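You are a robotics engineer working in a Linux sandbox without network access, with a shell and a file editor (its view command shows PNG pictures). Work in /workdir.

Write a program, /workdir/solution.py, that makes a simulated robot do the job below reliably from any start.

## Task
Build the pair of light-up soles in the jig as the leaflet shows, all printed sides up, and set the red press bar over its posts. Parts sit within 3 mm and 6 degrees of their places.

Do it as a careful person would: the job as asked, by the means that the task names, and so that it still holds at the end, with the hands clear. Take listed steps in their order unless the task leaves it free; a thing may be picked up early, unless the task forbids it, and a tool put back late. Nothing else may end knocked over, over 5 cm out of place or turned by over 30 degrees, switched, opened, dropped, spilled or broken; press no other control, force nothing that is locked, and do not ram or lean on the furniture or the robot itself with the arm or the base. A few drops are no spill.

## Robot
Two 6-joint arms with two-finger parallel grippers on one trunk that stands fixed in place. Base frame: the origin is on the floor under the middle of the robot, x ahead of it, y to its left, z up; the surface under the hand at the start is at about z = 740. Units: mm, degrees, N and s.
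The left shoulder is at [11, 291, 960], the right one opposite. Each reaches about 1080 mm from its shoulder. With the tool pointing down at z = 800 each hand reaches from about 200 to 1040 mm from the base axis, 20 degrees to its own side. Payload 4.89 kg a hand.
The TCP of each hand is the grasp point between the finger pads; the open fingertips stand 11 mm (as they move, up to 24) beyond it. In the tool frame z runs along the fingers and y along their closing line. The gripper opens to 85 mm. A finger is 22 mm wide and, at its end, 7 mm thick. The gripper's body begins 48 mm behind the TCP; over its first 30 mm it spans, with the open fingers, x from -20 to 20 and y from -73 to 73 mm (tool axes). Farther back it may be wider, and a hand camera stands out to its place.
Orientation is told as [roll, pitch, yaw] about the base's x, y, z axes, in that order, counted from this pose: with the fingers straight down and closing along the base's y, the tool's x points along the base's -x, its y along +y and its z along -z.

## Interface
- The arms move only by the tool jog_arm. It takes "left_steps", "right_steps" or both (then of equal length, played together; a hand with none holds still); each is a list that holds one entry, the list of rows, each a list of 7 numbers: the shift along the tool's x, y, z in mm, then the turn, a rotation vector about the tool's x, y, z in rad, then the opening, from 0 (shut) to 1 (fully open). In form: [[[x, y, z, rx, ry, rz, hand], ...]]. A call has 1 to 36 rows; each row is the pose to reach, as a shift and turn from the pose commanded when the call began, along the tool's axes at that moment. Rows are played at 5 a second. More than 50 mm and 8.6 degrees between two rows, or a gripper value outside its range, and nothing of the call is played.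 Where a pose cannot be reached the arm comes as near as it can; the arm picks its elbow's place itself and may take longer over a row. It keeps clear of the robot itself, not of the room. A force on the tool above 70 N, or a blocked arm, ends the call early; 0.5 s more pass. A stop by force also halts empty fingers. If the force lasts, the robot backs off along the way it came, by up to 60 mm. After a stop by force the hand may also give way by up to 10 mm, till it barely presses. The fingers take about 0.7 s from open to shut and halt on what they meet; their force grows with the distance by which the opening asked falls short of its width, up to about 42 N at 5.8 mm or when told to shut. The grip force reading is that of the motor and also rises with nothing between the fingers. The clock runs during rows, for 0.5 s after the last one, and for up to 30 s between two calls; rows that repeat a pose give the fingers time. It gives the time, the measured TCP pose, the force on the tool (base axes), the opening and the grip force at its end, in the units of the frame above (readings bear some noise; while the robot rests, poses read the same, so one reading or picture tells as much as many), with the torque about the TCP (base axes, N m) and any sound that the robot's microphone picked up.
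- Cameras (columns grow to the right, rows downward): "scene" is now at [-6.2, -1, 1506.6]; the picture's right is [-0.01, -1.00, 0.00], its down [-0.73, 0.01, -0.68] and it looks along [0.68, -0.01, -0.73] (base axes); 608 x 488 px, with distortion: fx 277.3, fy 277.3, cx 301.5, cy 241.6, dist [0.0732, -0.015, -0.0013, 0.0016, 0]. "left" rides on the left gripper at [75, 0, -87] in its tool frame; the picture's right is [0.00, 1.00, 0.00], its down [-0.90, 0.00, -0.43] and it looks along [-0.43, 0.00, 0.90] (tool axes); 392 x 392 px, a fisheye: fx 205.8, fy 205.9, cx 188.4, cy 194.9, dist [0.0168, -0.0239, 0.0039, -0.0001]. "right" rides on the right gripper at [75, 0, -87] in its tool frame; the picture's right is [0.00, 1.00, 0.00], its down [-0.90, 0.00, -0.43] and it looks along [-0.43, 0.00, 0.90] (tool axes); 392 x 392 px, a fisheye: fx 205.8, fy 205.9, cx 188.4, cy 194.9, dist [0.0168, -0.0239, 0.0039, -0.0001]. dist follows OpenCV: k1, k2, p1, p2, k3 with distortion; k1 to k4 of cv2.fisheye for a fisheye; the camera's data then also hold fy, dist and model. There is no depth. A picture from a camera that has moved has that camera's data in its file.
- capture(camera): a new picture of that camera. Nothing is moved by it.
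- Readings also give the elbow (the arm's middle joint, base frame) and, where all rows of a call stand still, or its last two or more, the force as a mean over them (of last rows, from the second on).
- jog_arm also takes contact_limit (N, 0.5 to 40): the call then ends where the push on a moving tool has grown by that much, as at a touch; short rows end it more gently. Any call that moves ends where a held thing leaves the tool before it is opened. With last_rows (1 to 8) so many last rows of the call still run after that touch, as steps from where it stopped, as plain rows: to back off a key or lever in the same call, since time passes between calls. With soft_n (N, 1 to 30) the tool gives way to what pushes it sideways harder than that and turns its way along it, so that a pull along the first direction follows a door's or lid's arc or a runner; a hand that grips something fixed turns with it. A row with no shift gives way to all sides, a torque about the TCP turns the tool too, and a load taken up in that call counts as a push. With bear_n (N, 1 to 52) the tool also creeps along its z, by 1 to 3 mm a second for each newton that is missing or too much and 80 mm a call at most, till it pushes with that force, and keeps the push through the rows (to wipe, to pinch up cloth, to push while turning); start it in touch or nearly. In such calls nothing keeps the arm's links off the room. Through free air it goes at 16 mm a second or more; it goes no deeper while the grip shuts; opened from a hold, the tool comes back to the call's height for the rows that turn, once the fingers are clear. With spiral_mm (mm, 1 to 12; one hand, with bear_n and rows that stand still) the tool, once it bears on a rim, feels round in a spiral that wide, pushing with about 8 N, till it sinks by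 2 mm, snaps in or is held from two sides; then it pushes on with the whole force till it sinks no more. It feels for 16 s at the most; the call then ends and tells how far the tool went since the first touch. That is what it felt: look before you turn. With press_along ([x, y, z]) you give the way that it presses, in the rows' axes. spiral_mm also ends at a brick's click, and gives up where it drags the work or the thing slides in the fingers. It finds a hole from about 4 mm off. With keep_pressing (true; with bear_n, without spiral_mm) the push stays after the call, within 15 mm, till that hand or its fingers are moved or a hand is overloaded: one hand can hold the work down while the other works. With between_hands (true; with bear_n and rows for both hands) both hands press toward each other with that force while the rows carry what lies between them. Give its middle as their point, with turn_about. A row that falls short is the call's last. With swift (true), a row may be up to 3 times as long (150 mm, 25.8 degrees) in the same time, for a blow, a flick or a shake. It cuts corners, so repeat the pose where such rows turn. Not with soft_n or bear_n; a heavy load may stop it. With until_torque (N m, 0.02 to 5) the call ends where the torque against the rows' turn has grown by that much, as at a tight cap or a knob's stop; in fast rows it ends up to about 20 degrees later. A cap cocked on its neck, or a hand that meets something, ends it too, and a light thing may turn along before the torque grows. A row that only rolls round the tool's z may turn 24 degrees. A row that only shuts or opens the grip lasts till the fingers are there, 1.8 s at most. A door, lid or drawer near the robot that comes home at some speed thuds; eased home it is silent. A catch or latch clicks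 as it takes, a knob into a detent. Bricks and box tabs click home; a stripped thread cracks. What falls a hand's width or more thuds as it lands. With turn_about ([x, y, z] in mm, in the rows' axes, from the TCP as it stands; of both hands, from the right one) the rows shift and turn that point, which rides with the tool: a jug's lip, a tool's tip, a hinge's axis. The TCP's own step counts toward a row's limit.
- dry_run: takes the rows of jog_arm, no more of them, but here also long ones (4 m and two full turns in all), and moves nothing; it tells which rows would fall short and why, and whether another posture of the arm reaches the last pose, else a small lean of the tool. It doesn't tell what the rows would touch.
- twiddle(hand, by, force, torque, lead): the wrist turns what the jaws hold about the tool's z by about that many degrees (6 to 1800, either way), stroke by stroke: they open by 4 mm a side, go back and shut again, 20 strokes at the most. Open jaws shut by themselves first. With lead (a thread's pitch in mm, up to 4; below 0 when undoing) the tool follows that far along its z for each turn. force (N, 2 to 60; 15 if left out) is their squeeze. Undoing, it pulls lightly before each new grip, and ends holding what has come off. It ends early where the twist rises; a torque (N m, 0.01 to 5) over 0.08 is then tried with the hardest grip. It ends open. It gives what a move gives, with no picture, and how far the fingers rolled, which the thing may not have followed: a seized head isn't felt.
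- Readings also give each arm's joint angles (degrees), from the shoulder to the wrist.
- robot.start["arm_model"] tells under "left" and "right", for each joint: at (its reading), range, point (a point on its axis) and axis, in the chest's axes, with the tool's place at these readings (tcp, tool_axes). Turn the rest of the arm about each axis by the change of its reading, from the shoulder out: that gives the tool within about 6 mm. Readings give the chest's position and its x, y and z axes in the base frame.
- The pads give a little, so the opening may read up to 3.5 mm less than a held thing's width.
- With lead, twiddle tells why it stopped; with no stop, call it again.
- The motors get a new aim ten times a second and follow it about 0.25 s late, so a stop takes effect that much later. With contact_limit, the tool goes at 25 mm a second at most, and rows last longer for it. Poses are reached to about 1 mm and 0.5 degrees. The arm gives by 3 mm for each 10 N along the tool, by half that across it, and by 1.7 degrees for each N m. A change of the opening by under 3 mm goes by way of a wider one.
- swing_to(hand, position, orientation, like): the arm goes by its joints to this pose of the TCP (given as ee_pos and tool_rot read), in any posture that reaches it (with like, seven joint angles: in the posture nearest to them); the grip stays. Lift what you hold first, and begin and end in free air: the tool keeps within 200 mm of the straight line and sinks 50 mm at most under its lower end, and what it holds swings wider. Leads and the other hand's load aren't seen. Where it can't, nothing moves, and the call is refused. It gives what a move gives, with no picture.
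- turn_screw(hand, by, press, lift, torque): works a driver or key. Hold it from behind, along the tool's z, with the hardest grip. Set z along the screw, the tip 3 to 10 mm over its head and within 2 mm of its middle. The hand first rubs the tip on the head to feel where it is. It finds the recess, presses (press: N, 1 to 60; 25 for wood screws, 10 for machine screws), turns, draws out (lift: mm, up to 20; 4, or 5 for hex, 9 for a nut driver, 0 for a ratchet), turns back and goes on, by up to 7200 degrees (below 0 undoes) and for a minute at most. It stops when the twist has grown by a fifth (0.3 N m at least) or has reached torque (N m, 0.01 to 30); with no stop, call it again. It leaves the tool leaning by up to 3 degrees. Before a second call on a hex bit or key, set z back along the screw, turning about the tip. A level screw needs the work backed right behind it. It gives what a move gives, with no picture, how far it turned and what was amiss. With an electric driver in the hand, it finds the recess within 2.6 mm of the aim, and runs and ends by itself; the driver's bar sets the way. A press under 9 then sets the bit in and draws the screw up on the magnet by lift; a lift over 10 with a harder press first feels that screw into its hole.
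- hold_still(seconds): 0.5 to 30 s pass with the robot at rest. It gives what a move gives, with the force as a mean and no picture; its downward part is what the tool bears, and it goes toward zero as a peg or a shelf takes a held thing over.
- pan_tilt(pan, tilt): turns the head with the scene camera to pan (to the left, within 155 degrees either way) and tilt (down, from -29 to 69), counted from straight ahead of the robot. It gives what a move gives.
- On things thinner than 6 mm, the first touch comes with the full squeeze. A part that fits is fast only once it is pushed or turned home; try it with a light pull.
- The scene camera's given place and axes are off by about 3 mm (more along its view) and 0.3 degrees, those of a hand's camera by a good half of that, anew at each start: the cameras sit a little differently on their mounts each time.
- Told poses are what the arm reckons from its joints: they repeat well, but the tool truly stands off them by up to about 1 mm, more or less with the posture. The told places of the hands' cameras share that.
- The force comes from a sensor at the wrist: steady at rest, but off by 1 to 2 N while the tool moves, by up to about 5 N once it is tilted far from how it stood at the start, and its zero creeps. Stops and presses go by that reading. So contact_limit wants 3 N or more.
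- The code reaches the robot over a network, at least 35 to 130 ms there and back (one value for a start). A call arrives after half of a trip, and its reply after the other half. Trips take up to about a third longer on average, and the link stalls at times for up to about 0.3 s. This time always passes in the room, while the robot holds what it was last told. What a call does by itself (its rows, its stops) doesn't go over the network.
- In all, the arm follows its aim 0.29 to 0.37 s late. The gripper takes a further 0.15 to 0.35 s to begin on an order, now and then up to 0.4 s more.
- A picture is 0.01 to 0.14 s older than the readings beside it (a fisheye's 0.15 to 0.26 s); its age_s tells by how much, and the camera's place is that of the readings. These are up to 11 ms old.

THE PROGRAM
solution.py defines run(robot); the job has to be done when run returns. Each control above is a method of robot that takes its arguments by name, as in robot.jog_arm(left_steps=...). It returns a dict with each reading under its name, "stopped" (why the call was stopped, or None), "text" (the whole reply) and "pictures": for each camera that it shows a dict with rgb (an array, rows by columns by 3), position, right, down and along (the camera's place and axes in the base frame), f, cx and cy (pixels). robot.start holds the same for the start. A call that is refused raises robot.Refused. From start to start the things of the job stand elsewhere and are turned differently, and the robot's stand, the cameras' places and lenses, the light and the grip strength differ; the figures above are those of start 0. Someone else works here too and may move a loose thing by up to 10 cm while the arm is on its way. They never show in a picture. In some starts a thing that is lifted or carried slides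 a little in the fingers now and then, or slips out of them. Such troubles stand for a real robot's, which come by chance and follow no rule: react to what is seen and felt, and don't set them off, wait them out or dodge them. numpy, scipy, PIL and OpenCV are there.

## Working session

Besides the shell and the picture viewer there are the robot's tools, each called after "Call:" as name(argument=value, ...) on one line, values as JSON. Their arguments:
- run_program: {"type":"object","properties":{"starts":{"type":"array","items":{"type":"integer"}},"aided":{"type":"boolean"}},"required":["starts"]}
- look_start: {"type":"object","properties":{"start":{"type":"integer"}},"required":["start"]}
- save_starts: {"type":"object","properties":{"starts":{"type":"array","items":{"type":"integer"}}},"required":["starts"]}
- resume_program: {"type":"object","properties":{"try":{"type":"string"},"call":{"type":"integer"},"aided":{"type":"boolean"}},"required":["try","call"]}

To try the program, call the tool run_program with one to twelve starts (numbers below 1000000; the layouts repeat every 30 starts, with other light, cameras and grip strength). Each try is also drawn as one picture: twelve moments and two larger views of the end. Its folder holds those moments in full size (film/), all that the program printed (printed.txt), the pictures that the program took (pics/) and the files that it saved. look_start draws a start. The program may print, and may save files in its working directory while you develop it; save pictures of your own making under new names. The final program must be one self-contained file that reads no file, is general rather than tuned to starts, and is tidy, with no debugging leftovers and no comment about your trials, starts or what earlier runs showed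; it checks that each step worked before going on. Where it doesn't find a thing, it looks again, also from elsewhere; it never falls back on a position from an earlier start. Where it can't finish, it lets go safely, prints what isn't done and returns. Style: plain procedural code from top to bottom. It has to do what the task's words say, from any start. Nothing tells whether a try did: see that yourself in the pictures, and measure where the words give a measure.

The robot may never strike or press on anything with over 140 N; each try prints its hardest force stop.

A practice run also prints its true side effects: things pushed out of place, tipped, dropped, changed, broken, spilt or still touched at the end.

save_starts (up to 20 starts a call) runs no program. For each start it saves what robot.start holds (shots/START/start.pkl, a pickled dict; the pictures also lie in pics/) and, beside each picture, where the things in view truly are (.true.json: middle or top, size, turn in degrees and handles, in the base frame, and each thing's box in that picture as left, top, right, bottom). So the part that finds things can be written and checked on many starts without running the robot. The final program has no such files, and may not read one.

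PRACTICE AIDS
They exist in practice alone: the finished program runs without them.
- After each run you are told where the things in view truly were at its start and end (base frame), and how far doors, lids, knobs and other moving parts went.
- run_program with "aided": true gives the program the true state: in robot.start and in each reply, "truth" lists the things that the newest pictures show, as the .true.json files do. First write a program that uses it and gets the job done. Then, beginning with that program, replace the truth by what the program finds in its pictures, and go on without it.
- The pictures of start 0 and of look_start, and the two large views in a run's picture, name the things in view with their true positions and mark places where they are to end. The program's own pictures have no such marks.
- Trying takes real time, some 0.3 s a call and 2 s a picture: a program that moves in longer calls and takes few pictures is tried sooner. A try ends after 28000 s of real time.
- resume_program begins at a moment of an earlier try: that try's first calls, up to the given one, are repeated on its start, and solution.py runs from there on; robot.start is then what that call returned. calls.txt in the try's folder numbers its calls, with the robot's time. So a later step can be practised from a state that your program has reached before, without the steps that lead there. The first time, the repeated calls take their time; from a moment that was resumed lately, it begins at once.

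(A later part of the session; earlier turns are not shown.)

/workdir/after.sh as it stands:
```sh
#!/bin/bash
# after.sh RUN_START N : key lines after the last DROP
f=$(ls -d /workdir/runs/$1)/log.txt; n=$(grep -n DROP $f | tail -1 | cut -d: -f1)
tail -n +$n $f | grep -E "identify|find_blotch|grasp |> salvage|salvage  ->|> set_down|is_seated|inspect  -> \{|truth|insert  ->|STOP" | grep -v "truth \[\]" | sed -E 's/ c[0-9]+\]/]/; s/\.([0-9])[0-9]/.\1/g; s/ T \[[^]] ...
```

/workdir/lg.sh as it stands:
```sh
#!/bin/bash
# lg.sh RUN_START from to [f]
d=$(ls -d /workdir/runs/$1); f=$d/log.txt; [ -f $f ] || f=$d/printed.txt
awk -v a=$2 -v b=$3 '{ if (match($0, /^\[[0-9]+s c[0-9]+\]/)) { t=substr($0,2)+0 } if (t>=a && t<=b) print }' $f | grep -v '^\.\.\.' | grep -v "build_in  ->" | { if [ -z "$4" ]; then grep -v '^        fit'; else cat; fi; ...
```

```bash
cd /workdir && W=210 ./lg.sh 016_start3 215 365 | grep -v "move left touch\|entered" | cut -c1-210 | head -50; echo; echo ====; W=170 ./lg.sh 016_start3 1800 2125 | grep -v "^ *move .* touch" | head -70
```

```text
[222s c132]   grasp [] -> (-0.4 0.02 -30.74 179.8 0.04 -0.02) 
[222s c132] > insert [ arch support left left (-0.4 0.02 -30.74 179.8 0.04 -0.02) 16.00] {}
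      DROP at row 14 of 17
[226s c133]   insert  -> False 
      move left  ok (605.1 152.1 807.9 -0 0.1 -0.1) want  F [0.1, 0.5, 0.4] gap 25.2  
      offset [ 0.33  1.8   3.83  1.87 -0.59 -0.08] 0.6
[232s c137]   is_seated [left arch support left] -> False 
        truth [('arch supp', [735.0, 94.0, 746.0], 111.0, 0), ('arch supp', [604.0, 153.0, 760.0], 182.0, 27)]
[232s c137] > inspect [ arch support (615.7 99.16 740.43 -0.13 0 0)] {}
[234s c139]   identify [arch support] -> [left (735.98 93.39 739.71 111.34 0 -0.01)] 
        truth [('arch supp', [735.0, 94.0, 746.0], 111.0, 0), ('arch supp', [604.0, 153.0, 760.0], 182.0, 27)]
[237s c141]   identify [arch support] -> [left (736.17 93.29 740.23 110.95 -0 0)] 
        truth [('arch supp', [735.0, 94.0, 746.0], 111.0, 0), ('arch supp', [604.0, 153.0, 760.0], 182.0, 27)]
[237s c141]   inspect  -> {hand=left grip=(0 0 29.23 -105 0 0) width=34.97 opening=43.97 direct=False cost=43.52 kind=arch support side=left pose=(736.17 93.29 740.23 110.95 -0 0) view= overturned=False} 
      move left  ok (735.8 93.3 769.2 6.3 0 0) want  F [0.4, 0.5, 0.2] gap 35.2  
[248s c147]   grasp [] -> (0.34 -0 -29.08 104.81 -0.05 0.02) 
[248s c147] > set_down [ left arch support left (736.17 93.29 740.23 110.95 -0 0) (0.34 -0 -29.08 104.81 -0.05 0.02) 34.97] {}
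      move left  ok (449.8 99.8 769.2 -105.1 -0.1 0) want  F [-0.1, 0.1, 0.3] gap 42.4  
[259s c151]   set_down  -> (450 100 740 -0.13 0 0) 
[259s c151] > inspect [ arch support (450 100 740 -0.13 0 0)] {}
[265s c155]   identify [arch support] -> [left (450.94 99.94 739.72 0.12 0 0)] 
        truth [('arch supp', [450.0, 100.0, 746.0], 0.0, 0), ('arch supp', [604.0, 153.0, 760.0], 182.0, 27)]
[265s c155]   inspect  -> {hand=left grip=(0 0 30.28 0 0 0) width=16.00 opening=25.00 direct=True cost=4.31 kind=arch support side=left pose=(450.94 99.94 739.72 0.12 0 0) view= overturned=False} 
      move left  ok (451.1 100.6 770.5 -0.4 0 0.1) want  F [0.2, 0.0, 0.3] gap 16.0  
[275s c161]   grasp [] -> (-0.13 -0.73 -30.55 0.18 -0.03 -0.12) 
[275s c161] > insert [ arch support left left (-0.13 -0.73 -30.55 0.18 -0.03 -0.12) 16.00] {}
[277s c163]   measure_held [left arch support left] -> (-0.26 -0.6 -30.27 -0 -0.24 0.06) 
      move left bear ok (605.4 151.8 792.9 0.1 0.1 0) want  F [0.6, 0.7, 5.1] gap 16.0  
      move left bear ok (604.6 152.4 792.7 -0.1 0 0) want (605.4 151.8 792.9 0.1 0.1 0) F [0.7, 0.4, 3.5] gap 16.0  
      move left spiral ok (604.5 155 792.7 -0.1 0.1 0) want  F [-0.8, -1.8, 7.4] gap 16.0  ['the left tool went since the first touch: [-0.4, 2.7, -0.1]']
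[305s c169]   measure_held [left arch support left] -> (0.05 -0.66 -29.61 0 -4.37 0.51) 
      move left bear ok (608.6 152.5 791.5 0.3 4.2 -0.1) want  F [-0.8, 0.6, 5.2] gap 16.0  
      move left bear ok (607.5 153 791.6 0.3 4.6 0.1) want (608.6 152.5 791.5 0.3 4.2 -0.1) F [0.3, 1.8, 4.7] gap 16.0  
      move left spiral ok (605.2 151.6 791.7 -1.1 4.3 -0.3) want  F [1.6, -0.5, 9.0] gap 16.0  ['the left tool went since the first touch: [-2.4, -1.3, -0.2]']
[333s c175]   measure_held [left arch support left] -> (-0 -0.62 -28.05 0.01 -8.99 0.15) 
      move left bear ok (608.8 152.1 789.5 0.5 9.2 0) want  F [-1.0, 0.3, 5.4] gap 16.0  
      move left bear ok (609 152.2 789.5 0.6 9 0.5) want (608.8 152.1 789.5 0.5 9.2 0) F [-0.8, 0.6, 4.6] gap 16.0  
      move left spiral ok (610.6 153.8 789.5 -0.2 9.4 0.1) want  F [-2.3, 0.1, 7.6] gap 16.0  ['the left tool went since the first touch: [1.6, 1.4, -0.1]']
[359s c179]   insert  -> False 
[359s c179] > set_down [ left arch support left (450.94 99.94 739.72 0.12 0 0) (-0.13 -0.73 -30.55 0.18 -0.03 -0.12) 16.00] {}
      move left  ok (450.1 0.9 771.6 0.1 0 0) want  F [-0.2, -0.2, 0.0] gap 23.2  

====
[1806s c700]   identify [midsole] -> [right (539.76 -139.54 740.18 11.44 -0.09 -0.01)] 
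        truth [('left mids', [615.0, 152.0, 760.0], 0.0, 0), ('right mid', [540.0, -141.0, 743.0], 11.0, 0)]
[1806s c700]   inspect  -> {hand=right grip=(-28 0 23.26 0 0 0) width=50.70 opening=59.70 direct=True cost=94.23 kind=midsole side=right pose=(539.76 -139.54 740.18 11.44
      move right  ok (512.5 -144.5 767.9 11.3 -0.3 -0.2) want  F [-1.5, 2.5, 10.8] gap 47.2  
      move right  STOP (512.1 -145.6 769.7 11.4 -0.2 0.1) want (512.33 -145.18 778.44 11.46 0 0) F [0.6, -0.4, 0.3] gap 42.8 : the held thing left the tool; the commanded
[1816s c706]   grasp [] -> (27.55 -0.45 -27.85 0.16 0.27 0.11) 
[1816s c706] > insert [ midsole right right (27.55 -0.45 -27.85 0.16 0.27 0.11) 50.70] {}
[1816s c706]   insert  -> False 
      move right  ok (512.2 -145.5 769.6 11.4 -0.3 0.1) want  F [1.0, -0.5, 0.4] gap 59.6  
      grey 0.14 [-0.8   0.64  7.57  0.7  -3.84  1.52] 0.6
[1824s c712]   is_seated [right midsole right] -> False 
        truth [('left mids', [615.0, 152.0, 760.0], 0.0, 0), ('right mid', [540.0, -141.0, 743.0], 12.0, 0)]
[1824s c712] > inspect [ midsole (614.96 101.07 740.03 0.03 0 0)] {}
[1833s c716]   identify [midsole] -> None 
        truth [('left mids', [615.0, 152.0, 760.0], 0.0, 0), ('right mid', [540.0, -141.0, 743.0], 12.0, 0)]
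[1835s c718]   identify [midsole] -> None 
        truth [('left mids', [615.0, 152.0, 760.0], 0.0, 0), ('right mid', [540.0, -141.0, 743.0], 12.0, 0)]
[1835s c718]   inspect  -> None 
[1838s c720]   survey [] ->  
        truth [('toe cushi', [656.0, 153.0, 758.0], -64.0, 180)]
[1838s c720] > inspect [ midsole (528.66 -142.34 756 12 0 0)] {}
[1843s c722]   identify [midsole] -> [right (540.37 -139.98 740.13 12.33 -0.1 -0.01)] 
        truth [('left mids', [615.0, 152.0, 760.0], 0.0, 0), ('right mid', [540.0, -141.0, 743.0], 12.0, 0)]
[1843s c722]   inspect  -> {hand=right grip=(-28 0 23.26 0 0 0) width=50.70 opening=59.70 direct=True cost=94.22 kind=midsole side=right pose=(540.37 -139.98 740.13 12.33
      move right  ok (513.4 -145 768 12.5 -0.2 -0.3) want  F [-2.1, 1.1, 12.2] gap 47.2  
      move right  STOP (512.7 -146.2 771.2 12.6 -0.2 0.2) want (512.95 -145.93 778.27 12.34 0 0) F [0.8, -0.3, 0.2] gap 43.2 : the held thing left the tool; the commanded
[1853s c728]   grasp [] -> (27.26 -0.75 -28 -0.16 0.02 0.2) 
[1853s c728] > insert [ midsole right right (27.26 -0.75 -28 -0.16 0.02 0.2) 50.70] {}
[1853s c728]   insert  -> False 
      move right  ok (512.8 -146.1 771.1 12.6 -0.2 0.2) want  F [0.7, -0.2, 0.1] gap 58.8  
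      grey 0.15 [-1.8   0.84 10.89  0.96 -2.85 -3.69] 0.47
[1862s c734]   is_seated [right midsole right] -> False 
        truth [('left mids', [615.0, 152.0, 760.0], 0.0, 0), ('right mid', [539.0, -141.0, 743.0], 14.0, 0)]
[1862s c734] > inspect [ midsole (614.96 101.07 740.03 0.03 0 0)] {}
[1871s c738]   identify [midsole] -> None 
        truth [('left mids', [615.0, 152.0, 760.0], 0.0, 0), ('right mid', [539.0, -141.0, 743.0], 14.0, 0)]
[1873s c740]   identify [midsole] -> None 
        truth [('left mids', [615.0, 152.0, 760.0], 0.0, 0), ('right mid', [539.0, -141.0, 743.0], 14.0, 0)]
[1873s c740]   inspect  -> None 
[1877s c742]   survey [] ->  
        truth [('toe cushi', [656.0, 153.0, 758.0], -64.0, 180)]
[1877s c742] > inspect [ midsole (525.66 -142.34 756 12 0 0)] {}
[1882s c744]   identify [midsole] -> [right (539.52 -139.8 740.26 13.78 -0.14 -0.02)] 
        truth [('left mids', [615.0, 152.0, 760.0], 0.0, 0), ('right mid', [539.0, -141.0, 743.0], 14.0, 0)]
[1882s c744]   inspect  -> {hand=right grip=(-28 0 23.26 0 0 0) width=50.70 opening=59.70 direct=True cost=94.18 kind=midsole side=right pose=(539.52 -139.8 740.26 13.78 
      move right  ok (513 -146.2 768.2 13.8 -0.2 0.1) want  F [-1.6, -1.3, 10.8] gap 46.0  
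      move right  ok (513.2 -146.3 767.7 13.9 -0.1 0.1) want  F [0.4, -0.8, -0.2] gap 60.0  
[1894s c751]   grasp [] -> None 
[1894s c751] > inspect [ midsole (539.52 -139.8 740.26 13.78 -0.14 -0.02)] {}
[1902s c754]   identify [midsole] -> [right (539.96 -139.76 740.63 14.61 -0.1 -0)] 
        truth [('left mids', [615.0, 152.0, 760.0], 0.0, 0), ('right mid', [539.0, -139.0, 743.0], 15.0, 0)]
[1902s c754]   inspect  -> {hand=left grip=(-28 0 23.26 180 0 0) width=50.70 opening=59.70 direct=True cost=98.23 kind=midsole side=right pose=(539.96 -139.76 740.63 14.6
      move left  ok (512.8 -147.1 768.1 -165.4 0.2 0.4) want  F [-1.2, 2.6, 8.9] gap 47.2  
      move left  STOP (513 -146.6 770.3 -165.4 0.1 0) want (512.71 -146.98 778.85 -165.4 0 0) F [-0.4, -1.0, 0.6] gap 43.6 : the held thing left the tool; the commanded p
[1914s c760]   grasp [] -> (-27.85 -0.33 -27.43 -180 -0.15 0.04) 
[1914s c760] > insert [ midsole right left (-27.85 -0.33 -27.43 -180 -0.15 0.04) 50.70] {}
[1914s c760]   insert  -> False 
      move left  ok (512.8 -146.6 770.4 -165.4 0.1 0) want  F [-1.0, -0.9, 0.7] gap 59.6  
      grey 0.12 [-0.45 -0.35  7.84 -0.27 -3.94 -1.31] 0.57
[1926s c766]   is_seated [left midsole right] -> False 
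        truth [('left mids', [615.0, 152.0, 760.0], 0.0, 0), ('right mid', [540.0, -141.0, 743.0], 16.0, 0)]
[1926s c766] > inspect [ midsole (615.7 99.16 740.43 -0.13 0 0)] {}
[1928s c768]   identify [midsole] -> None 
        truth [('left mids', [615.0, 152.0, 760.0], 0.0, 0), ('right mid', [540.0, -141.0, 743.0], 16.0, 0)]
[1930s c770]   identify [midsole] -> None 
        truth [('left mids', [615.0, 152.0, 760.0], 0.0, 0), ('right mid', [540.0, -141.0, 743.0], 16.0, 0)]
[1930s c770]   inspect  -> None 
[1933s c772]   survey [] ->  
        truth [('toe cushi', [656.0, 153.0, 758.0], -64.0, 180)]
[1933s c772] > inspect [ midsole (528.66 -142.34 756 18 0 0)] {}
```

```bash
cd /workdir && W=200 ./lg.sh 016_start3 1625 1806 | grep -v "truth \[\]" | cut -c1-190 | head -75
```

```text
[1626s c599]   grasp [] -> (-0.52 0.19 -29.84 15.22 -0.04 0.1) 
[1626s c599] > insert [ toe cushion left right (-0.52 0.19 -29.84 15.22 -0.04 0.1) 34.00] {}
      DROP at row 11 of 19
[1631s c600]   insert  -> False 
      move right  ok (655.8 153.2 807 0.1 0.1 0) want  F [0.7, -0.3, 0.3] gap 42.8  
      offset [0. 0. 0. 0. 0. 0.] 0.0
[1636s c604]   is_seated [right toe cushion left] -> False 
        truth [('toe cushi', [828.0, -303.0, 746.0], 73.0, 0), ('toe cushi', [613.0, -88.0, 746.0], -49.0, 180)]
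[1636s c604] > inspect [ toe cushion (614.96 101.07 740.03 0.03 0 0)] {}
[1642s c606]   identify [toe cushion] -> None 
        truth [('toe cushi', [828.0, -303.0, 746.0], 73.0, 0), ('toe cushi', [613.0, -88.0, 746.0], -49.0, 180)]
[1642s c606]   find_blotch [toe cushion] -> None 
[1644s c608]   identify [toe cushion] -> None 
        truth [('toe cushi', [828.0, -303.0, 746.0], 73.0, 0), ('toe cushi', [613.0, -88.0, 746.0], -49.0, 180)]
[1644s c608]   inspect  -> None 
[1648s c610]   survey [] ->  
        truth [('toe cushi', [613.0, -88.0, 746.0], -49.0, 180)]
[1648s c610] > inspect [ toe cushion (610.1 -90.9 740 0 0 0)] {}
[1655s c612]   identify [toe cushion] -> [left (613.42 -86.92 741.13 -0.08 -0 0)] 
        truth [('toe cushi', [828.0, -303.0, 746.0], 73.0, 0), ('toe cushi', [613.0, -88.0, 746.0], -49.0, 180)]
[1655s c612]   inspect  -> {hand=right grip=(0 0 29.83 15 0 0) width=34.00 opening=43.00 direct=True cost=5.41 kind=toe cushion side=left pose=(613.42 -86.92 741.13 -0.08 -0 0) view= overtur
      move right touch ok (613.1 -87.1 770.6 14.8 0.2 0.1) want (613.33 -86.85 770.53 14.92 0 0) F [0.5, -0.1, 0.4] gap 43.2  
      move right  ok (613.1 -87 770.8 14.8 0.2 0.1) want  F [0.6, -0.4, 0.5] gap 34.0  
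[1668s c618]   grasp [] -> (0.37 0.04 -30.1 -14.88 -0.21 -0.01) 
[1668s c618] > insert [ toe cushion left right (0.37 0.04 -30.1 -14.88 -0.21 -0.01) 34.00] {}
[1671s c620]   measure_held [right toe cushion left] -> (0.08 1.01 -29.79 -14.88 -0.52 0.05) 
      move right bear ok (655.4 153 787.2 0.2 0.3 0.1) want  F [-0.9, -1.4, 6.1] gap 34.0  
      move right bear ok (655.4 152.9 782.8 0.1 0.6 -0.1) want (655.4 153 787.2 0.2 0.3 0.1) F [0.2, -1.1, 4.5] gap 34.0  
      entered 4.0 of 5.0 goal [655.79 152.43 781.82  -0.01   0.52   0.  ] off [-0.39  0.47  0.11]
[1680s c623]   insert  -> True 
      move right  ok (655.4 152.9 782.8 0.2 0.7 -0.1) want  F [0.6, -0.3, 0.3] gap 38.0  
      offset [ 0.23  0.4   0.2   0.01 -0.95 -0.16] 0.86
[1689s c630]   is_seated [right toe cushion left] -> True 
        truth [('toe cushi', [828.0, -303.0, 746.0], 73.0, 0), ('toe cushi', [656.0, 153.0, 758.0], -64.0, 180)]
[1689s c630] > inspect [ toe cushion (829.1 -306.9 740 0 0 0)] {}
[1693s c632]   identify [toe cushion] -> [left (828 -301.12 740.99 -0.07 0.01 0)] 
        truth [('toe cushi', [828.0, -303.0, 746.0], 73.0, 0), ('toe cushi', [656.0, 153.0, 758.0], -64.0, 180)]
[1693s c632]   inspect  -> {hand=right grip=(0 0 29.83 0 0 0) width=34.00 opening=43.00 direct=True cost=6.69 kind=toe cushion side=right pose=(828 -301.12 740.99 -0.07 0.01 0) view= overtur
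      move right touch ok (828.1 -300.9 770.7 -0.1 0 0.2) want (827.91 -301.3 770.64 -0.07 0 0) F [1.1, -0.5, 0.4] gap 42.8  
      move right  ok (828.1 -300.9 770.7 -0.1 0 0.2) want  F [0.7, -0.2, 0.3] gap 33.6  
[1703s c638]   grasp [] -> (-0.19 -0.5 -29.89 0.03 0.01 -0.28) 
[1703s c638] > insert [ toe cushion right right (-0.19 -0.5 -29.89 0.03 0.01 -0.28) 34.00] {}
[1706s c640]   measure_held [right toe cushion right] -> (-0.66 0.96 -29.45 0.03 -0.37 -0.04) 
      move right bear ok (656.7 47.9 786.7 -0.5 0.3 0) want  F [-1.0, -0.7, 4.4] gap 33.6  
      move right bear ok (656.3 48.2 782.8 -0.5 0.3 -0.1) want (656.7 47.9 786.7 -0.5 0.3 0) F [0.5, -1.3, 4.9] gap 33.6  
      entered 3.7 of 5.0 goal [656.37  48.08 781.48  -0.41   0.37   0.  ] off [-0.07  0.12 -0.09]
[1716s c643]   insert  -> True 
      move right  ok (656.3 48.2 782.8 -0.4 0.3 -0.1) want  F [0.9, -0.5, -0.1] gap 38.0  
      offset [ 0.78  0.37 -0.45  0.01 -1.88  0.65] 0.92
[1724s c650]   is_seated [right toe cushion right] -> True 
        truth [('toe cushi', [656.0, 48.0, 758.0], 73.0, 0), ('toe cushi', [656.0, 153.0, 758.0], -64.0, 180)]
[1724s c650] > inspect [ midsole (537.66 -214.34 756 6 0 0)] {}
[1728s c652]   identify [midsole] -> [right (538.31 -208.44 756.28 8.24 -0.04 0.01)] 
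        truth [('left mids', [660.0, 454.0, 759.0], 30.0, 0), ('right mid', [538.0, -210.0, 759.0], 8.0, 0)]
[1728s c652]   inspect  -> {hand=right grip=(-28 0 23.26 0 0 0) width=50.70 opening=59.70 direct=True cost=3.84 kind=midsole side=right pose=(538.31 -208.44 756.28 8.24 -0.04 0.01) view= ove
      move right touch ok (510.9 -212.2 779.7 8.2 -0.1 0) want (510.6 -212.28 779.65 8.19 0 0) F [0.5, -0.3, 0.4] gap 60.0  
      move right  ok (510.9 -212.2 779.8 8.2 -0.2 0) want  F [0.9, -0.3, 0.6] gap 50.4  
[1737s c658]   grasp [] -> (27.61 -0.04 -23.51 -0.01 0.21 0.06) 
[1737s c658] > insert [ midsole right right (27.61 -0.04 -23.51 -0.01 0.21 0.06) 50.70] {}
      move right  STOP (568.1 -16.4 845.8 1.9 0 -0.4) want (587.98 49.16 800.44 -0.47 -0.21 0) F [0.9, -0.1, 0.0] gap 44.0 : the held thing left the tool; the commanded pose is now the 
[1739s c659]   insert  -> False 
      move right  ok (567.8 -18.1 845.2 1.9 0.1 -0.5) want  F [0.8, -0.2, -0.1] gap 58.8  
      grey 0.15 [-0.54  0.37  7.84  0.56 -3.82  2.29] 0.57
[1746s c664]   is_seated [right midsole right] -> False 
        truth [('left mids', [660.0, 454.0, 759.0], 30.0, 0), ('right mid', [540.0, -141.0, 743.0], 11.0, 0)]
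[1746s c664] > inspect [ midsole (614.96 101.07 740.03 0.03 0 0)] {}
[1755s c668]   identify [midsole] -> None 
        truth [('left mids', [660.0, 454.0, 759.0], 30.0, 0), ('right mid', [540.0, -141.0, 743.0], 11.0, 0)]
[1757s c670]   identify [midsole] -> None 
        truth [('left mids', [660.0, 454.0, 759.0], 30.0, 0), ('right mid', [540.0, -141.0, 743.0], 11.0, 0)]
[1757s c670]   inspect  -> None 
[1760s c672]   survey [] ->  
        truth [('toe cushi', [656.0, 153.0, 758.0], -64.0, 180)]
[1760s c672] > inspect [ midsole (657.66 454.66 756 30 0 0)] {}
[1765s c674]   identify [midsole] -> [left (660.8 453.75 756.46 30.2 -0.03 0.02)] 
```

```bash
cd /workdir && cat src/a_shapes.py
```

```text
"""Build the pair of light-up soles in the jig and set the press bar over its posts.

The head camera finds the things roughly. The hand cameras measure them by fitting their known
outlines to the edges in the pictures: before each grasp, in the fingers, and in their seats.

A pose is [x, y, z, yaw, pitch, roll] in mm and degrees. A part's frame lies in the middle of its
underside, x along its length (to the toe). A hand's frame lies in the TCP, z up along the fingers,
y along their closing line, with the camera on the -x side.
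"""
import itertools

import cv2
import numpy as np
from scipy.interpolate import CubicSpline
from scipy.ndimage import gaussian_filter1d, minimum_filter1d
from scipy.spatial.transform import Rotation

# ---------------------------------------------------------------- the things

TABLE = 740.0
SIDES = {'left': 1, 'right': -1}
STEPS = ['outsole', 'light module', 'arch support', 'toe cushion', 'midsole', 'insole', 'press bar']
SOLES = ('outsole', 'midsole', 'insole', 'tread')  # a tread is an outsole that lies upside down
THIN = ('midsole', 'insole')
HEIGHT = {'outsole': 19.0, 'tread': 19.0, 'light module': 12.0, 'arch support': 12.0, 'toe cushion': 12.0,
          'midsole': 7.0, 'insole': 4.5, 'press bar': 24.0, 'jig': 13.0, 'leaflet': 0.0, 'arch outline': 12.0}
COLOUR = {'outsole': 'white', 'tread': 'purple', 'light module': 'green', 'arch support': 'black',
          'toe cushion': 'orange', 'midsole': 'grey', 'insole': 'purple', 'press bar': 'red'}
# Outline of the left insole; the other layers and the jig's cavities follow it at a distance.
SOLE = np.array([
    (80.2, -2.0), (77.6, 10.3), (70.7, 20.7), (60.2, 27.4), (47.9, 31.1), (35.0, 32.6), (19.9, 31.4),
    (4.9, 29.1), (-10.0, 26.9), (-25.0, 25.7), (-40.0, 25.4), (-55.0, 25.5), (-65.9, 23.6),
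    (-74.2, 18.7), (-79.1, 10.2), (-80.2, 0.0), (-79.4, -10.3), (-74.8, -19.2), (-66.1, -24.2),
    (-55.0, -25.9), (-40.0, -25.2), (-25.0, -24.4), (-10.0, -24.9), (5.1, -27.5), (20.0, -30.7),
    (35.0, -32.5), (48.0, -32.2), (60.2, -29.6), (70.9, -24.0), (78.1, -14.6)])
# Inserts: half length, half width and corner radius, and the middle of the pocket in a left sole.
INSERTS = {'light module': (14.1, 10.95, 3.6), 'arch support': (17.85, 8.0, 8.0),
           'toe cushion': (16.9, 16.9, 16.9)}
POCKETS = {'light module': (-53.7, -0.6), 'arch support': (-10.9, -0.6), 'toe cushion': (39.9, -0.6)}
POCKET_FLOOR, OUTSOLE_FLOOR, CHAMFER = 4.0, 9.0, 1.0
# Where a part bears its print: from and to along it, and how far to either side.
PRINTS = {'light module': (-11, 11, 8), 'midsole': (60, 74, 11), 'insole': (-66, -26, 15), 'tread': (-66, -26, 15)}
CAVITY_Y, CAVITY_FLOOR, RIM_TOP = 52.5, 8.0, 27.0
POST_X, POST_Y, POST_TOP = -45.0, 112.0, 57.0
PAD_HEIGHT, PAD_X = 10.0, 52.5  # the two pads under the bar
REST_TOP = 16.0
LEAFLET_HALF, LEAFLET_TOP, LEAFLET_SLOPE = 210.0, 265.0, 0.5


def frame(x, y, z, yaw=0.0, pitch=0.0, roll=0.0):
    """The 4 x 4 matrix of a pose."""
    matrix = np.eye(4)
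    matrix[:3, :3] = Rotation.from_euler('ZYX', [yaw, pitch, roll], degrees=True).as_matrix()
    matrix[:3, 3] = x, y, z
    return matrix


def numbers(matrix):
    """The pose of a 4 x 4 matrix."""
    return np.r_[matrix[:3, 3], Rotation.from_matrix(matrix[:3, :3]).as_euler('ZYX', degrees=True)]


def within(outer, inner):
    """The pose `inner`, given in the frame of `outer`, in the frame that `outer` is given in."""
    return numbers(frame(*outer) @ frame(*inner))


def relative(outer, pose):
    """The pose in the frame of `outer`."""
    return numbers(np.linalg.inv(frame(*outer)) @ frame(*pose))


def carry(pose, points):
    """Points given in the frame of the pose, in the frame that the pose is given in."""
    matrix = frame(*pose)
    return np.asarray(points, float) @ matrix[:3, :3].T + matrix[:3, 3]


def wrap(angle, period=360.0):
    return (angle + period / 2) % period - period / 2


def at_height(points, z):
    return np.c_[points, np.broadcast_to(z, len(points))]


def sole_outline(side='left', grow=0.0, y=0.0):
    """Points and outward normals round a sole."""
    closed = np.vstack([SOLE, SOLE[:1]])
    along = np.r_[0, np.cumsum(np.linalg.norm(np.diff(closed, axis=0), axis=1))]
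    curve = CubicSpline(along, closed, bc_type='periodic')
    stations = np.linspace(0, along[-1], 130, endpoint=False)
    normals = curve(stations, 1)[:, ::-1] * [1, -1]
    normals /= np.linalg.norm(normals, axis=1)[:, None]
    mirror = [1, SIDES[side]]
    return (curve(stations) + grow * normals + [0, y]) * mirror, normals * mirror


def box_outline(half_x, half_y, radius, middle=(0, 0), grow=0.0, spacing=2.0):
    """Points and outward normals round a box with rounded corners."""
    corners = np.array([(1, 1), (-1, 1), (-1, -1), (1, -1)]) * [half_x - radius, half_y - radius]
    points, normals = [], []
    for k in range(4):
        arc = np.radians(90 * k + np.linspace(0, 90, 2 + int(1.6 * (radius + grow) / spacing)))
        run = corners[(k + 1) % 4] - corners[k]
        shares = np.linspace(0, 1, 2 + int(np.linalg.norm(run) / spacing))[1:-1]
        angles = np.r_[arc, np.full(len(shares), arc[-1])]
        outward = np.c_[np.cos(angles), np.sin(angles)]
        points.append(corners[k] + np.outer(np.r_[0 * arc, shares], run) + (radius + grow) * outward)
        normals.append(outward)
    return np.vstack(points) + middle, np.vstack(normals)


def pocket_outline(insert, side='left', grow=0.0):
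    return box_outline(*INSERTS[insert], np.multiply(POCKETS[insert], [1, SIDES[side]]), grow)


def footprint(kind, side='left', grow=0.0):
    """Points and outward normals round a part."""
    if kind in SOLES:
        return sole_outline(side, grow + (3.9 if kind in ('outsole', 'tread') else 0.0))
    if kind == 'press bar':
        return box_outline(125.7, 14.0, 0.5, grow=grow, spacing=3.0)
    return box_outline(*INSERTS[kind], grow=grow, spacing=1.5)


# Mixes of red, green and blue that fall off across an edge, from a thing to what surrounds it.
BRIGHTER, ANY_CHANGE = (0.33, 0.33, 0.33), (0.0, 0.0, 0.0)
TINT = {'light module': (-0.5, 1.0, -0.5), 'arch support': (0.62, 0.0, -0.7),
        'toe cushion': (0.5, 0.0, -0.5), 'insole': (0.5, -1.0, 0.5), 'press bar': (0.7, -0.7, 0.0)}


def edge_model(kind, side='left', filled=(), seated=False, off_table=False):
    """The edges of a thing, a row for each point: x, y, the normal, the height of the edge where
    the wall under it faces the camera and where it does not (nan: unused), and the colour mix."""
    rows = []

    def add(outline, facing, averted, mix, hole=False):
        points, normals = outline
        rest = np.tile([facing, averted, *mix], (len(points), 1))
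        rows.append(np.c_[points, -normals if hole else normals, rest])

    top = HEIGHT[kind]
    if kind == 'jig':
        for cavity in SIDES:
            add(sole_outline(cavity, 4.74, CAVITY_Y), CAVITY_FLOOR, top, np.negative(BRIGHTER), hole=True)
        add(box_outline(99.8, 129.6, 8.0, spacing=8.0), np.nan, top, (0.7, 0.0, -0.7))
    elif kind == 'outsole':
        add(footprint(kind, side), np.nan, top, BRIGHTER)
        add(sole_outline(side, 0.6), top, top, BRIGHTER, hole=True)
        for insert in INSERTS:
            if insert not in filled:
                add(pocket_outline(insert, side, 0.15), np.nan, OUTSOLE_FLOOR, BRIGHTER, hole=True)
                add(pocket_outline(insert, side, 0.15), POCKET_FLOOR, np.nan, (-0.5, 1.0, -0.5), hole=True)
    elif kind == 'midsole':
        add(footprint(kind, side), np.nan, top, ANY_CHANGE)
        for insert in INSERTS:
            add(pocket_outline(insert, side, 0.85), np.nan, top, ANY_CHANGE, hole=True)
    elif kind == 'insole':
        add(footprint(kind, side, 0.13), top, top, TINT[kind])
    elif kind == 'tread':
        add(footprint(kind, side), top, top, TINT['insole'])
    elif kind == 'press bar':
        add(footprint(kind), 8.0, top, TINT[kind])
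        for y in (-POST_Y, POST_Y):
            add(box_outline(5.5, 5.5, 5.5, (y, 0), spacing=1.5), top, top, TINT[kind], hole=True)
    else:
        edge = top - {'arch support': 0.5, 'toe cushion': 0.9}.get(kind, 0.0)
        mix = ANY_CHANGE if kind == 'arch support' and (seated or off_table) else TINT[kind]
        add(footprint(kind), OUTSOLE_FLOOR - POCKET_FLOOR if seated else CHAMFER, edge, mix)
        if kind == 'light module':
            add(box_outline(6.6, 6.6, 6.6, spacing=1.5), top, top, (0.5, 0.0, 0.5))
    return np.vstack(rows)


def pattern(kind):
    """A thing from above, as patches: colour, weight, outlines of the patch, outlines cut from it."""
    if kind == 'leaflet':
        def strip(x0, x1, y0, y1):
            return np.array([(x0, y0), (x1, y0), (x1, y1), (x0, y1)], float)
        half = LEAFLET_HALF
        sheet = [strip(0, 40, -half, half)]
        return [('pale', 0.4, sheet, []), ('table', -0.6, sheet, []),
                ('table', 0.3, [strip(-25, 0, -half, half)], []),
                ('table', 0.3, [strip(0, 40, half + 5, half + 45), strip(0, 40, -half - 45, -half - 5)], [])]
    if kind == 'jig':
        plate = [box_outline(100, 130, 8)[0]]
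        cavities = [sole_outline(side, 4.0, CAVITY_Y)[0] for side in SIDES]
        return [('dark', 0.6, plate, cavities), ('pale', 0.4, cavities, []), ('dark', -0.4, cavities, []),
                ('dark', -0.3, [box_outline(100, 130, 8, grow=15)[0]], plate)]
    if kind == 'arch outline':  # all that shows of an arch support on the dark jig
        outer, inner, core = ([footprint('arch support', grow=grow)[0]] for grow in (1.5, -1.0, -3.0))
        return [('edge', 0.7, outer, inner), ('edge', -0.7, core, []), ('dark', 0.3, inner, []),
                *((colour, -1.0, inner, []) for colour in ('table', 'white', 'purple'))]
    body = [footprint(kind)[0]]
    ring = [footprint(kind, grow=12.0)[0]], [footprint(kind, grow=3.0)[0]]
    pockets = [pocket_outline(insert)[0] for insert in INSERTS]
    if kind == 'outsole':
        return [('white', 0.6, body, pockets), ('purple', 0.4, pockets, []), ('white', -0.2, pockets, []),
                ('purple', -0.4, body, pockets), ('white', -0.4, *ring)]
    if kind == 'midsole':
        return [('grey', 1.0, body, pockets), ('grey', -0.7, pockets, []), ('purple', -0.7, pockets, []),
                ('grey', -0.4, *ring)]
    if kind == 'arch support':
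        return [('black', 0.75, body, []), ('black', -0.65, *ring), ('table', 0.25, *ring), ('pale', -0.5, *ring)]
    return [(COLOUR[kind], 1.0, body, []), (COLOUR[kind], -1.0, *ring)]
```

```bash
cd /workdir && W=200 ./lg.sh 016_start9 355 420 f| grep -v "truth \[\]" | cut -c1-170 | head -60; echo ....; ./after.sh 016_start9 140 | tail -n +51 | head -40
```

```text
[365s c212]   grasp [] -> (-0.2 -0.1 -29.74 -0.08 0.02 -0.14) 
[365s c212] > insert [ toe cushion left right (-0.2 -0.1 -29.74 -0.08 0.02 -0.14) 34.00] {}
      DROP at row 12 of 15
[368s c213]   insert  -> False 
      move right  ok (704.7 203.1 806.6 0.4 0 0) want  F [0.3, 0.4, 0.2] gap 42.8  
        fit [55] (706.28 203.53 748.53 0.12 3.26 -1.15) q=0.95
      offset [ 1.5   0.55 -3.3  -0.02  3.26 -1.15] 0.95
[374s c217]   is_seated [right toe cushion left] -> False 
        truth [('toe cushi', [953.0, -189.0, 746.0], 137.0, 0), ('toe cushi', [705.0, 202.0, 758.0], 260.0, 0)]
[374s c217] > inspect [ toe cushion (665.06 150.91 739.83 0.24 0 0)] {}
        fit [56] (707.86 206.92 741.25 -0.08 0.02 -0.03) q=0.72
        fit [56] (706.56 205.14 745.09 0.1 5.93 -8.32) q=0.90
        fit [56] (706.26 205.07 745.58 -0.14 8.21 -7.52) q=0.90
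        fit [56] (706.18 204.98 745.83 0.01 8.76 -7.83) q=0.90
[378s c219]   identify [toe cushion] -> [left (706.18 204.98 745.83 0.01 8.76 -7.83)] 
        truth [('toe cushi', [953.0, -189.0, 746.0], 137.0, 0), ('toe cushi', [705.0, 202.0, 758.0], 260.0, 0)]
        fit [57] (704.72 201.39 743.01 -0.2 0.01 -0.02) q=0.15
        fit [57] (704.65 201.48 751.71 -0 -0.26 0.41) q=0.97
        fit [57] (704.68 201.54 751.73 -0.01 -0.46 0.78) q=0.97
        fit [57] (704.61 201.65 751.86 0.04 -0.07 1.41) q=0.97
[391s c223]   identify [toe cushion] -> [left (704.61 201.65 751.86 0.04 -0.07 1.41)] 
        truth [('toe cushi', [953.0, -189.0, 746.0], 137.0, 0), ('toe cushi', [705.0, 202.0, 758.0], 260.0, 0)]
[391s c223]   inspect  -> {hand=left grip=(0 0 29.83 -90 0 0) width=34.00 opening=43.00 direct=True cost=8.97 kind=toe cushion side=left pose=(704.61 201.65 751.86 0.04 -
        fit [57, 58] (704.5 201.16 751.84 0.09 0.39 -1.49) q=0.75
        fit [58] (704.44 201.06 751.76 0.09 0.36 -1.48) q=0.56
      move left touch ok (704.7 200.8 781.9 -90.1 -0.1 0.1) want (704.5 201.16 781.67 -89.96 0 0) F [0.5, 0.3, 0.2] gap 43.1  
      move left  ok (704.7 200.8 782 -90.1 -0.1 0.1) want  F [0.3, 0.4, -0.1] gap 34.0  
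[405s c229]   grasp [] -> (-0.41 -0.25 -30.16 90.14 0.49 -1.39) 
[405s c229] > insert [ toe cushion left left (-0.41 -0.25 -30.16 90.14 0.49 -1.39) 34.00] {}
      move left  STOP (705.2 201.7 807.5 -37.7 0.8 0.2) want (705.65 202.15 807.68 0.05 1.39 0) F [0.2, 0.0, -0.4] gap 26.8 : the held thing left the tool; the commanded 
[408s c230]   insert  -> False 
      move left  ok (705.2 201.6 807.5 -38 0.8 0.2) want  F [-0.1, 0.3, -0.2] gap 42.8  
        fit [59] (705.15 201.69 753 0.2 -0.28 3.01) q=0.88
      offset [ 0.64 -0.21  0.47  0.   -0.28  3.01] 0.88
        fit [59] (664.54 201.88 748.6 0.26 -0.03 0) q=0.75
[416s c236]   is_seated [left toe cushion left] -> True 
        truth [('toe cushi', [953.0, -189.0, 746.0], 137.0, 0), ('toe cushi', [705.0, 202.0, 760.0], -80.0, 10)]
[416s c236] > inspect [ toe cushion (952.1 -189.9 740 0 0 0)] {}
        fit [60] (952.92 -188.28 740.32 -0.02 -0.05 0.05) q=0.88
....
 truth [('toe cushi', [698.0, 72.0, 769.0], 108.0, 28), ('toe cushi', [705.0, 202.0, 760.0], -80.0, 10)]
[659s] inspect -> {hand=left grip=(0 0 29.8 -45 0 0) width=34.0 opening=43.0 direct=True cost=6.6
 move left STOP (698.9 71.6 800.7 -45.6 0.2 -0.2) gap 25.6 stopped in row 3 (left hand): the held thing left the tool; the commanded po
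[669s] grasp [] -> (0.2 0.4 -30.8 44.9 -7.0 3.8) 
[669s] insert -> False 
[678s] is_seated [left cush right] -> False 
 truth [('toe cushi', [699.0, 74.0, 769.0], 109.0, 26), ('toe cushi', [705.0, 202.0, 760.0], -80.0, 10)]
[681s] identify [cush] -> [left (701.3 72.2 764.0 0.4 -11.8 -10.9)] 
[684s] identify [cush] -> [left (699.2 70.6 764.2 -0.8 1.5 -18.6)] 
[684s] inspect -> {hand=left grip=(0 0 29.8 -45 0 0) width=34.0 opening=43.0 direct=True cost=6.6
 move left STOP (699.7 70.3 801.9 -45.7 0.1 0.3) gap 25.3 stopped in row 3 (left hand): the held thing left the tool; the commanded pos
[694s] grasp [] -> (0.2 -0.3 -31.4 44.8 -0.6 -23.6) 
[694s] insert -> False 
[703s] is_seated [left cush right] -> False 
 truth [('toe cushi', [699.0, 74.0, 769.0], 111.0, 25), ('toe cushi', [705.0, 202.0, 760.0], -80.0, 10)]
[706s] identify [cush] -> [left (701.4 72.4 763.4 0.2 -12.4 -12.5)] 
[708s] identify [cush] -> [left (699.2 71.3 764.1 0 1.1 -16.1)] 
[708s] find_blotch [cush] -> {pose=(699.3 72.4 760 90 0 0) breadth=35.0} 
[708s] inspect -> {pose=(699.3 72.4 760 90 0 0) breadth=35.0} 
[708s] > salvage [ cush (699.3 72.4 760 90 0 0) 35.0] {}
 move left touch STOP (699.2 75.5 802.1 -170 0.1 0.2) gap 1.1 
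[722s] salvage -> (696.7 87.2 740 100 0 0) 
[729s] identify [cush] -> [left (699.5 71.2 764.2 0.2 0.7 -22.1)] 
[729s] find_blotch [cush] -> {pose=(699.6 72.3 760 90 0 0) breadth=35.0} 
[729s] inspect -> {pose=(699.6 72.3 760 90 0 0) breadth=35.0} 
[729s] > salvage [ cush (699.6 72.3 760 90 0 0) 35.0] {}
 move left touch STOP (699.1 75.2 802.2 -170 0 0.1) gap 2.1 
[742s] salvage -> (697.0 87.1 740 100 0 0) 
[749s] identify [cush] -> [left (699.6 71.8 764.4 0.1 0.4 -16.4)] 
 truth [('toe cushi', [699.0, 74.0, 768.0], 111.0, 25), ('toe cushi', [705.0, 202.0, 760.0], -80.0, 10)]
[749s] find_blotch [cush] -> {pose=(699.7 72.4 760 90 0 0) breadth=35.0} 
[749s] inspect -> {pose=(699.7 72.4 760 90 0 0) breadth=35.0} 
[749s] > salvage [ cush (699.7 72.4 760 90 0 0) 35.0] {}
 move left touch STOP (699.2 75.4 802.4 -169.9 0 0.1) gap 2.5 
[762s] salvage -> (697.1 87.2 740 100 0 0) 
[769s] identify [cush] -> [left (699.5 71.9 764.2 -0.3 1.2 -15.2)] 
[769s] find_blotch [cush] -> {pose=(700.1 72.0 760 90 0 0) breadth=34.0} 
[769s] inspect -> {pose=(700.1 72.0 760 90 0 0) breadth=34.0} 
[779s] identify [cush] -> [left (699.2 71.7 763.9 0.5 2.5 -15.8)] 
[779s] find_blotch [cush] -> {pose=(698.3 73.3 760 90 0 0) breadth=35.0} 
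```

```bash
cd /workdir && ./after.sh 016_start5 70
```

```text
[372s] insert -> False 
[378s] is_seated [right arch left] -> False 
 truth [('arch supp', [739.0, 18.0, 763.0], 178.0, 0), ('arch supp', [783.0, -100.0, 746.0], 220.0, 0)]
[380s] identify [arch] -> [left (739.5 18.5 757.9 -1.8 0.5 -0.4)] 
[383s] identify [arch] -> [left (738.4 19.0 758.2 177.6 -6.4 -3.3)] 
[383s] find_blotch [arch] -> None 
[383s] inspect -> {pose=(738.4 19.0 758.2 177.6 -6.4 -3.3) breadth=16.0} 
[383s] > salvage [ arch (738.4 19.0 758.2 177.6 -6.4 -3.3) 16.0] {}
 move left touch STOP (739.1 15.8 792.7 10 0 0) gap 1.1 
[400s] salvage -> (741.0 4.2 740 -80 0 0) 
[403s] identify [arch] -> [left (782.8 -101.4 740.0 39.4 -0.0 -0)] 
 truth [('arch supp', [739.0, 18.0, 763.0], 179.0, 0), ('arch supp', [783.0, -100.0, 746.0], 220.0, 0)]
[413s] identify [arch] -> [left (783.8 -99.3 740.3 39.7 -0 -0)] 
[413s] inspect -> {hand=right grip=(0 0 29.4 60 0 0) width=33.0 opening=42.0 direct=False cost=49.0
[425s] grasp [] -> (-0.1 -0.0 -29.4 -60.1 0.0 0.3) 
[425s] > set_down [ right arch left (783.8 -99.3 740.3 39.7 -0 -0) (-0.1 -0.0 -29.4 -60.1 0.0 0.3) 33.0] {}
 move right touch STOP (710.1 -139.6 771.1 60.3 0.1 0) gap 33.2 
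[440s] identify [arch] -> [left (710.8 -139.7 739.8 1.2 -0 -0)] 
 truth [('arch supp', [739.0, 18.0, 763.0], 179.0, 0), ('arch supp', [711.0, -140.0, 746.0], 181.0, 0)]
[440s] inspect -> {hand=right grip=(0 0 30.2 0 0 0) width=16.0 opening=25.0 direct=True cost=6.1
[450s] grasp [] -> (-0.2 -0.2 -30.5 0.0 -0.1 0.2) 
[457s] insert -> True 
[465s] is_seated [right arch left] -> True 
 truth [('arch supp', [739.0, 18.0, 763.0], 179.0, 0), ('arch supp', [705.0, 102.0, 758.0], 180.0, 0)]
[468s] identify [arch] -> [left (746.3 4.9 776.5 -0.9 -7.2 -3.0)] 
[478s] identify [arch] -> [left (737.9 16.9 758.4 177.6 -8.4 2.2)] 
[487s] identify [arch] -> [left (743.4 21.8 774.6 4.1 -23.4 14.5)] 
[496s] identify [arch] -> [left (743.3 17.7 774.1 7.4 -19.0 -11.5)] 
[505s] identify [arch] -> None 
[505s] find_blotch [arch] -> None 
[507s] identify [arch] -> None 
[513s] identify [arch] -> None 
[513s] find_blotch [arch] -> None 
[515s] identify [arch] -> None 
[521s] identify [arch] -> None 
[521s] find_blotch [arch] -> None 
[523s] identify [arch] -> None 
[526s] identify [arch] -> None 
[526s] find_blotch [arch] -> None 
[528s] identify [arch] -> None 
[538s] identify [arch] -> None 
[538s] find_blotch [arch] -> None 
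[540s] identify [arch] -> None 
[542s] identify [arch] -> [left (736.6 14.0 753.1 -5.2 3.3 -1.3)] 
[552s] identify [arch] -> [left (743.7 21.4 777.6 183.4 27.4 -12.9)] 
[561s] identify [arch] -> [left (743.8 17.5 775.3 6.7 -20.3 -10.8)] 
[570s] identify [arch] -> [left (743.4 20.5 774.6 1.2 -11.5 7.1)] 
[580s] identify [arch] -> [left (744.0 21.5 768.4 187.6 15.6 -7.4)] 
[582s] identify [arch] -> [left (738.6 18.8 758.2 178.0 -5.2 -9.3)] 
[582s] find_blotch [arch] -> None 
[582s] inspect -> {pose=(738.6 18.8 758.2 178.0 -5.2 -9.3) breadth=16.0} 
[582s] > salvage [ arch (738.6 18.8 758.2 178.0 -5.2 -9.3) 16.0] {}
 move left touch STOP (738.9 15.3 792.8 10.1 0.2 -0.1) gap 2.4 
[593s] salvage -> (741.2 4.0 740 -80 0 0) 
[595s] identify [arch] -> [left (742.2 17.1 764.9 -1.2 -31.7 -8.0)] 
[595s] inspect -> {hand=left grip=(0 0 30.2 0 0 0) width=16.0 opening=25.0 direct=True cost=7.1
[606s] grasp [] -> None 
[608s] identify [arch] -> [left (742.5 21.2 768.1 4.3 -17.6 19.4)] 
 truth [('arch supp', [739.0, 18.0, 763.0], 181.0, 0), ('arch supp', [705.0, 102.0, 758.0], 180.0, 0)]
[608s] find_blotch [arch] -> None 
[608s] inspect -> {pose=(742.5 21.2 768.1 4.3 -17.6 19.4) breadth=16.0} 
[608s] > salvage [ arch (742.5 21.2 768.1 4.3 -17.6 19.4) 16.0] {}
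 move left touch STOP (742.7 18.3 792.9 10 -0.1 0.1) gap 2.4 
[618s] salvage -> (745.1 6.5 740 -80 0 0) 
[620s] identify [arch] -> [left (743.4 17.4 776.4 5.8 -9.3 -2.7)] 
[620s] find_blotch [arch] -> None 
[620s] inspect -> {pose=(743.4 17.4 776.4 5.8 -9.3 -2.7) breadth=16.0} 
[620s] > salvage [ arch (743.4 17.4 776.4 5.8 -9.3 -2.7) 16.0] {}
 move left touch STOP (744.4 14.3 792.8 10 -0.1 0.1) gap 1.6 
[630s] salvage -> (746.0 2.6 740 -80 0 0) 
```

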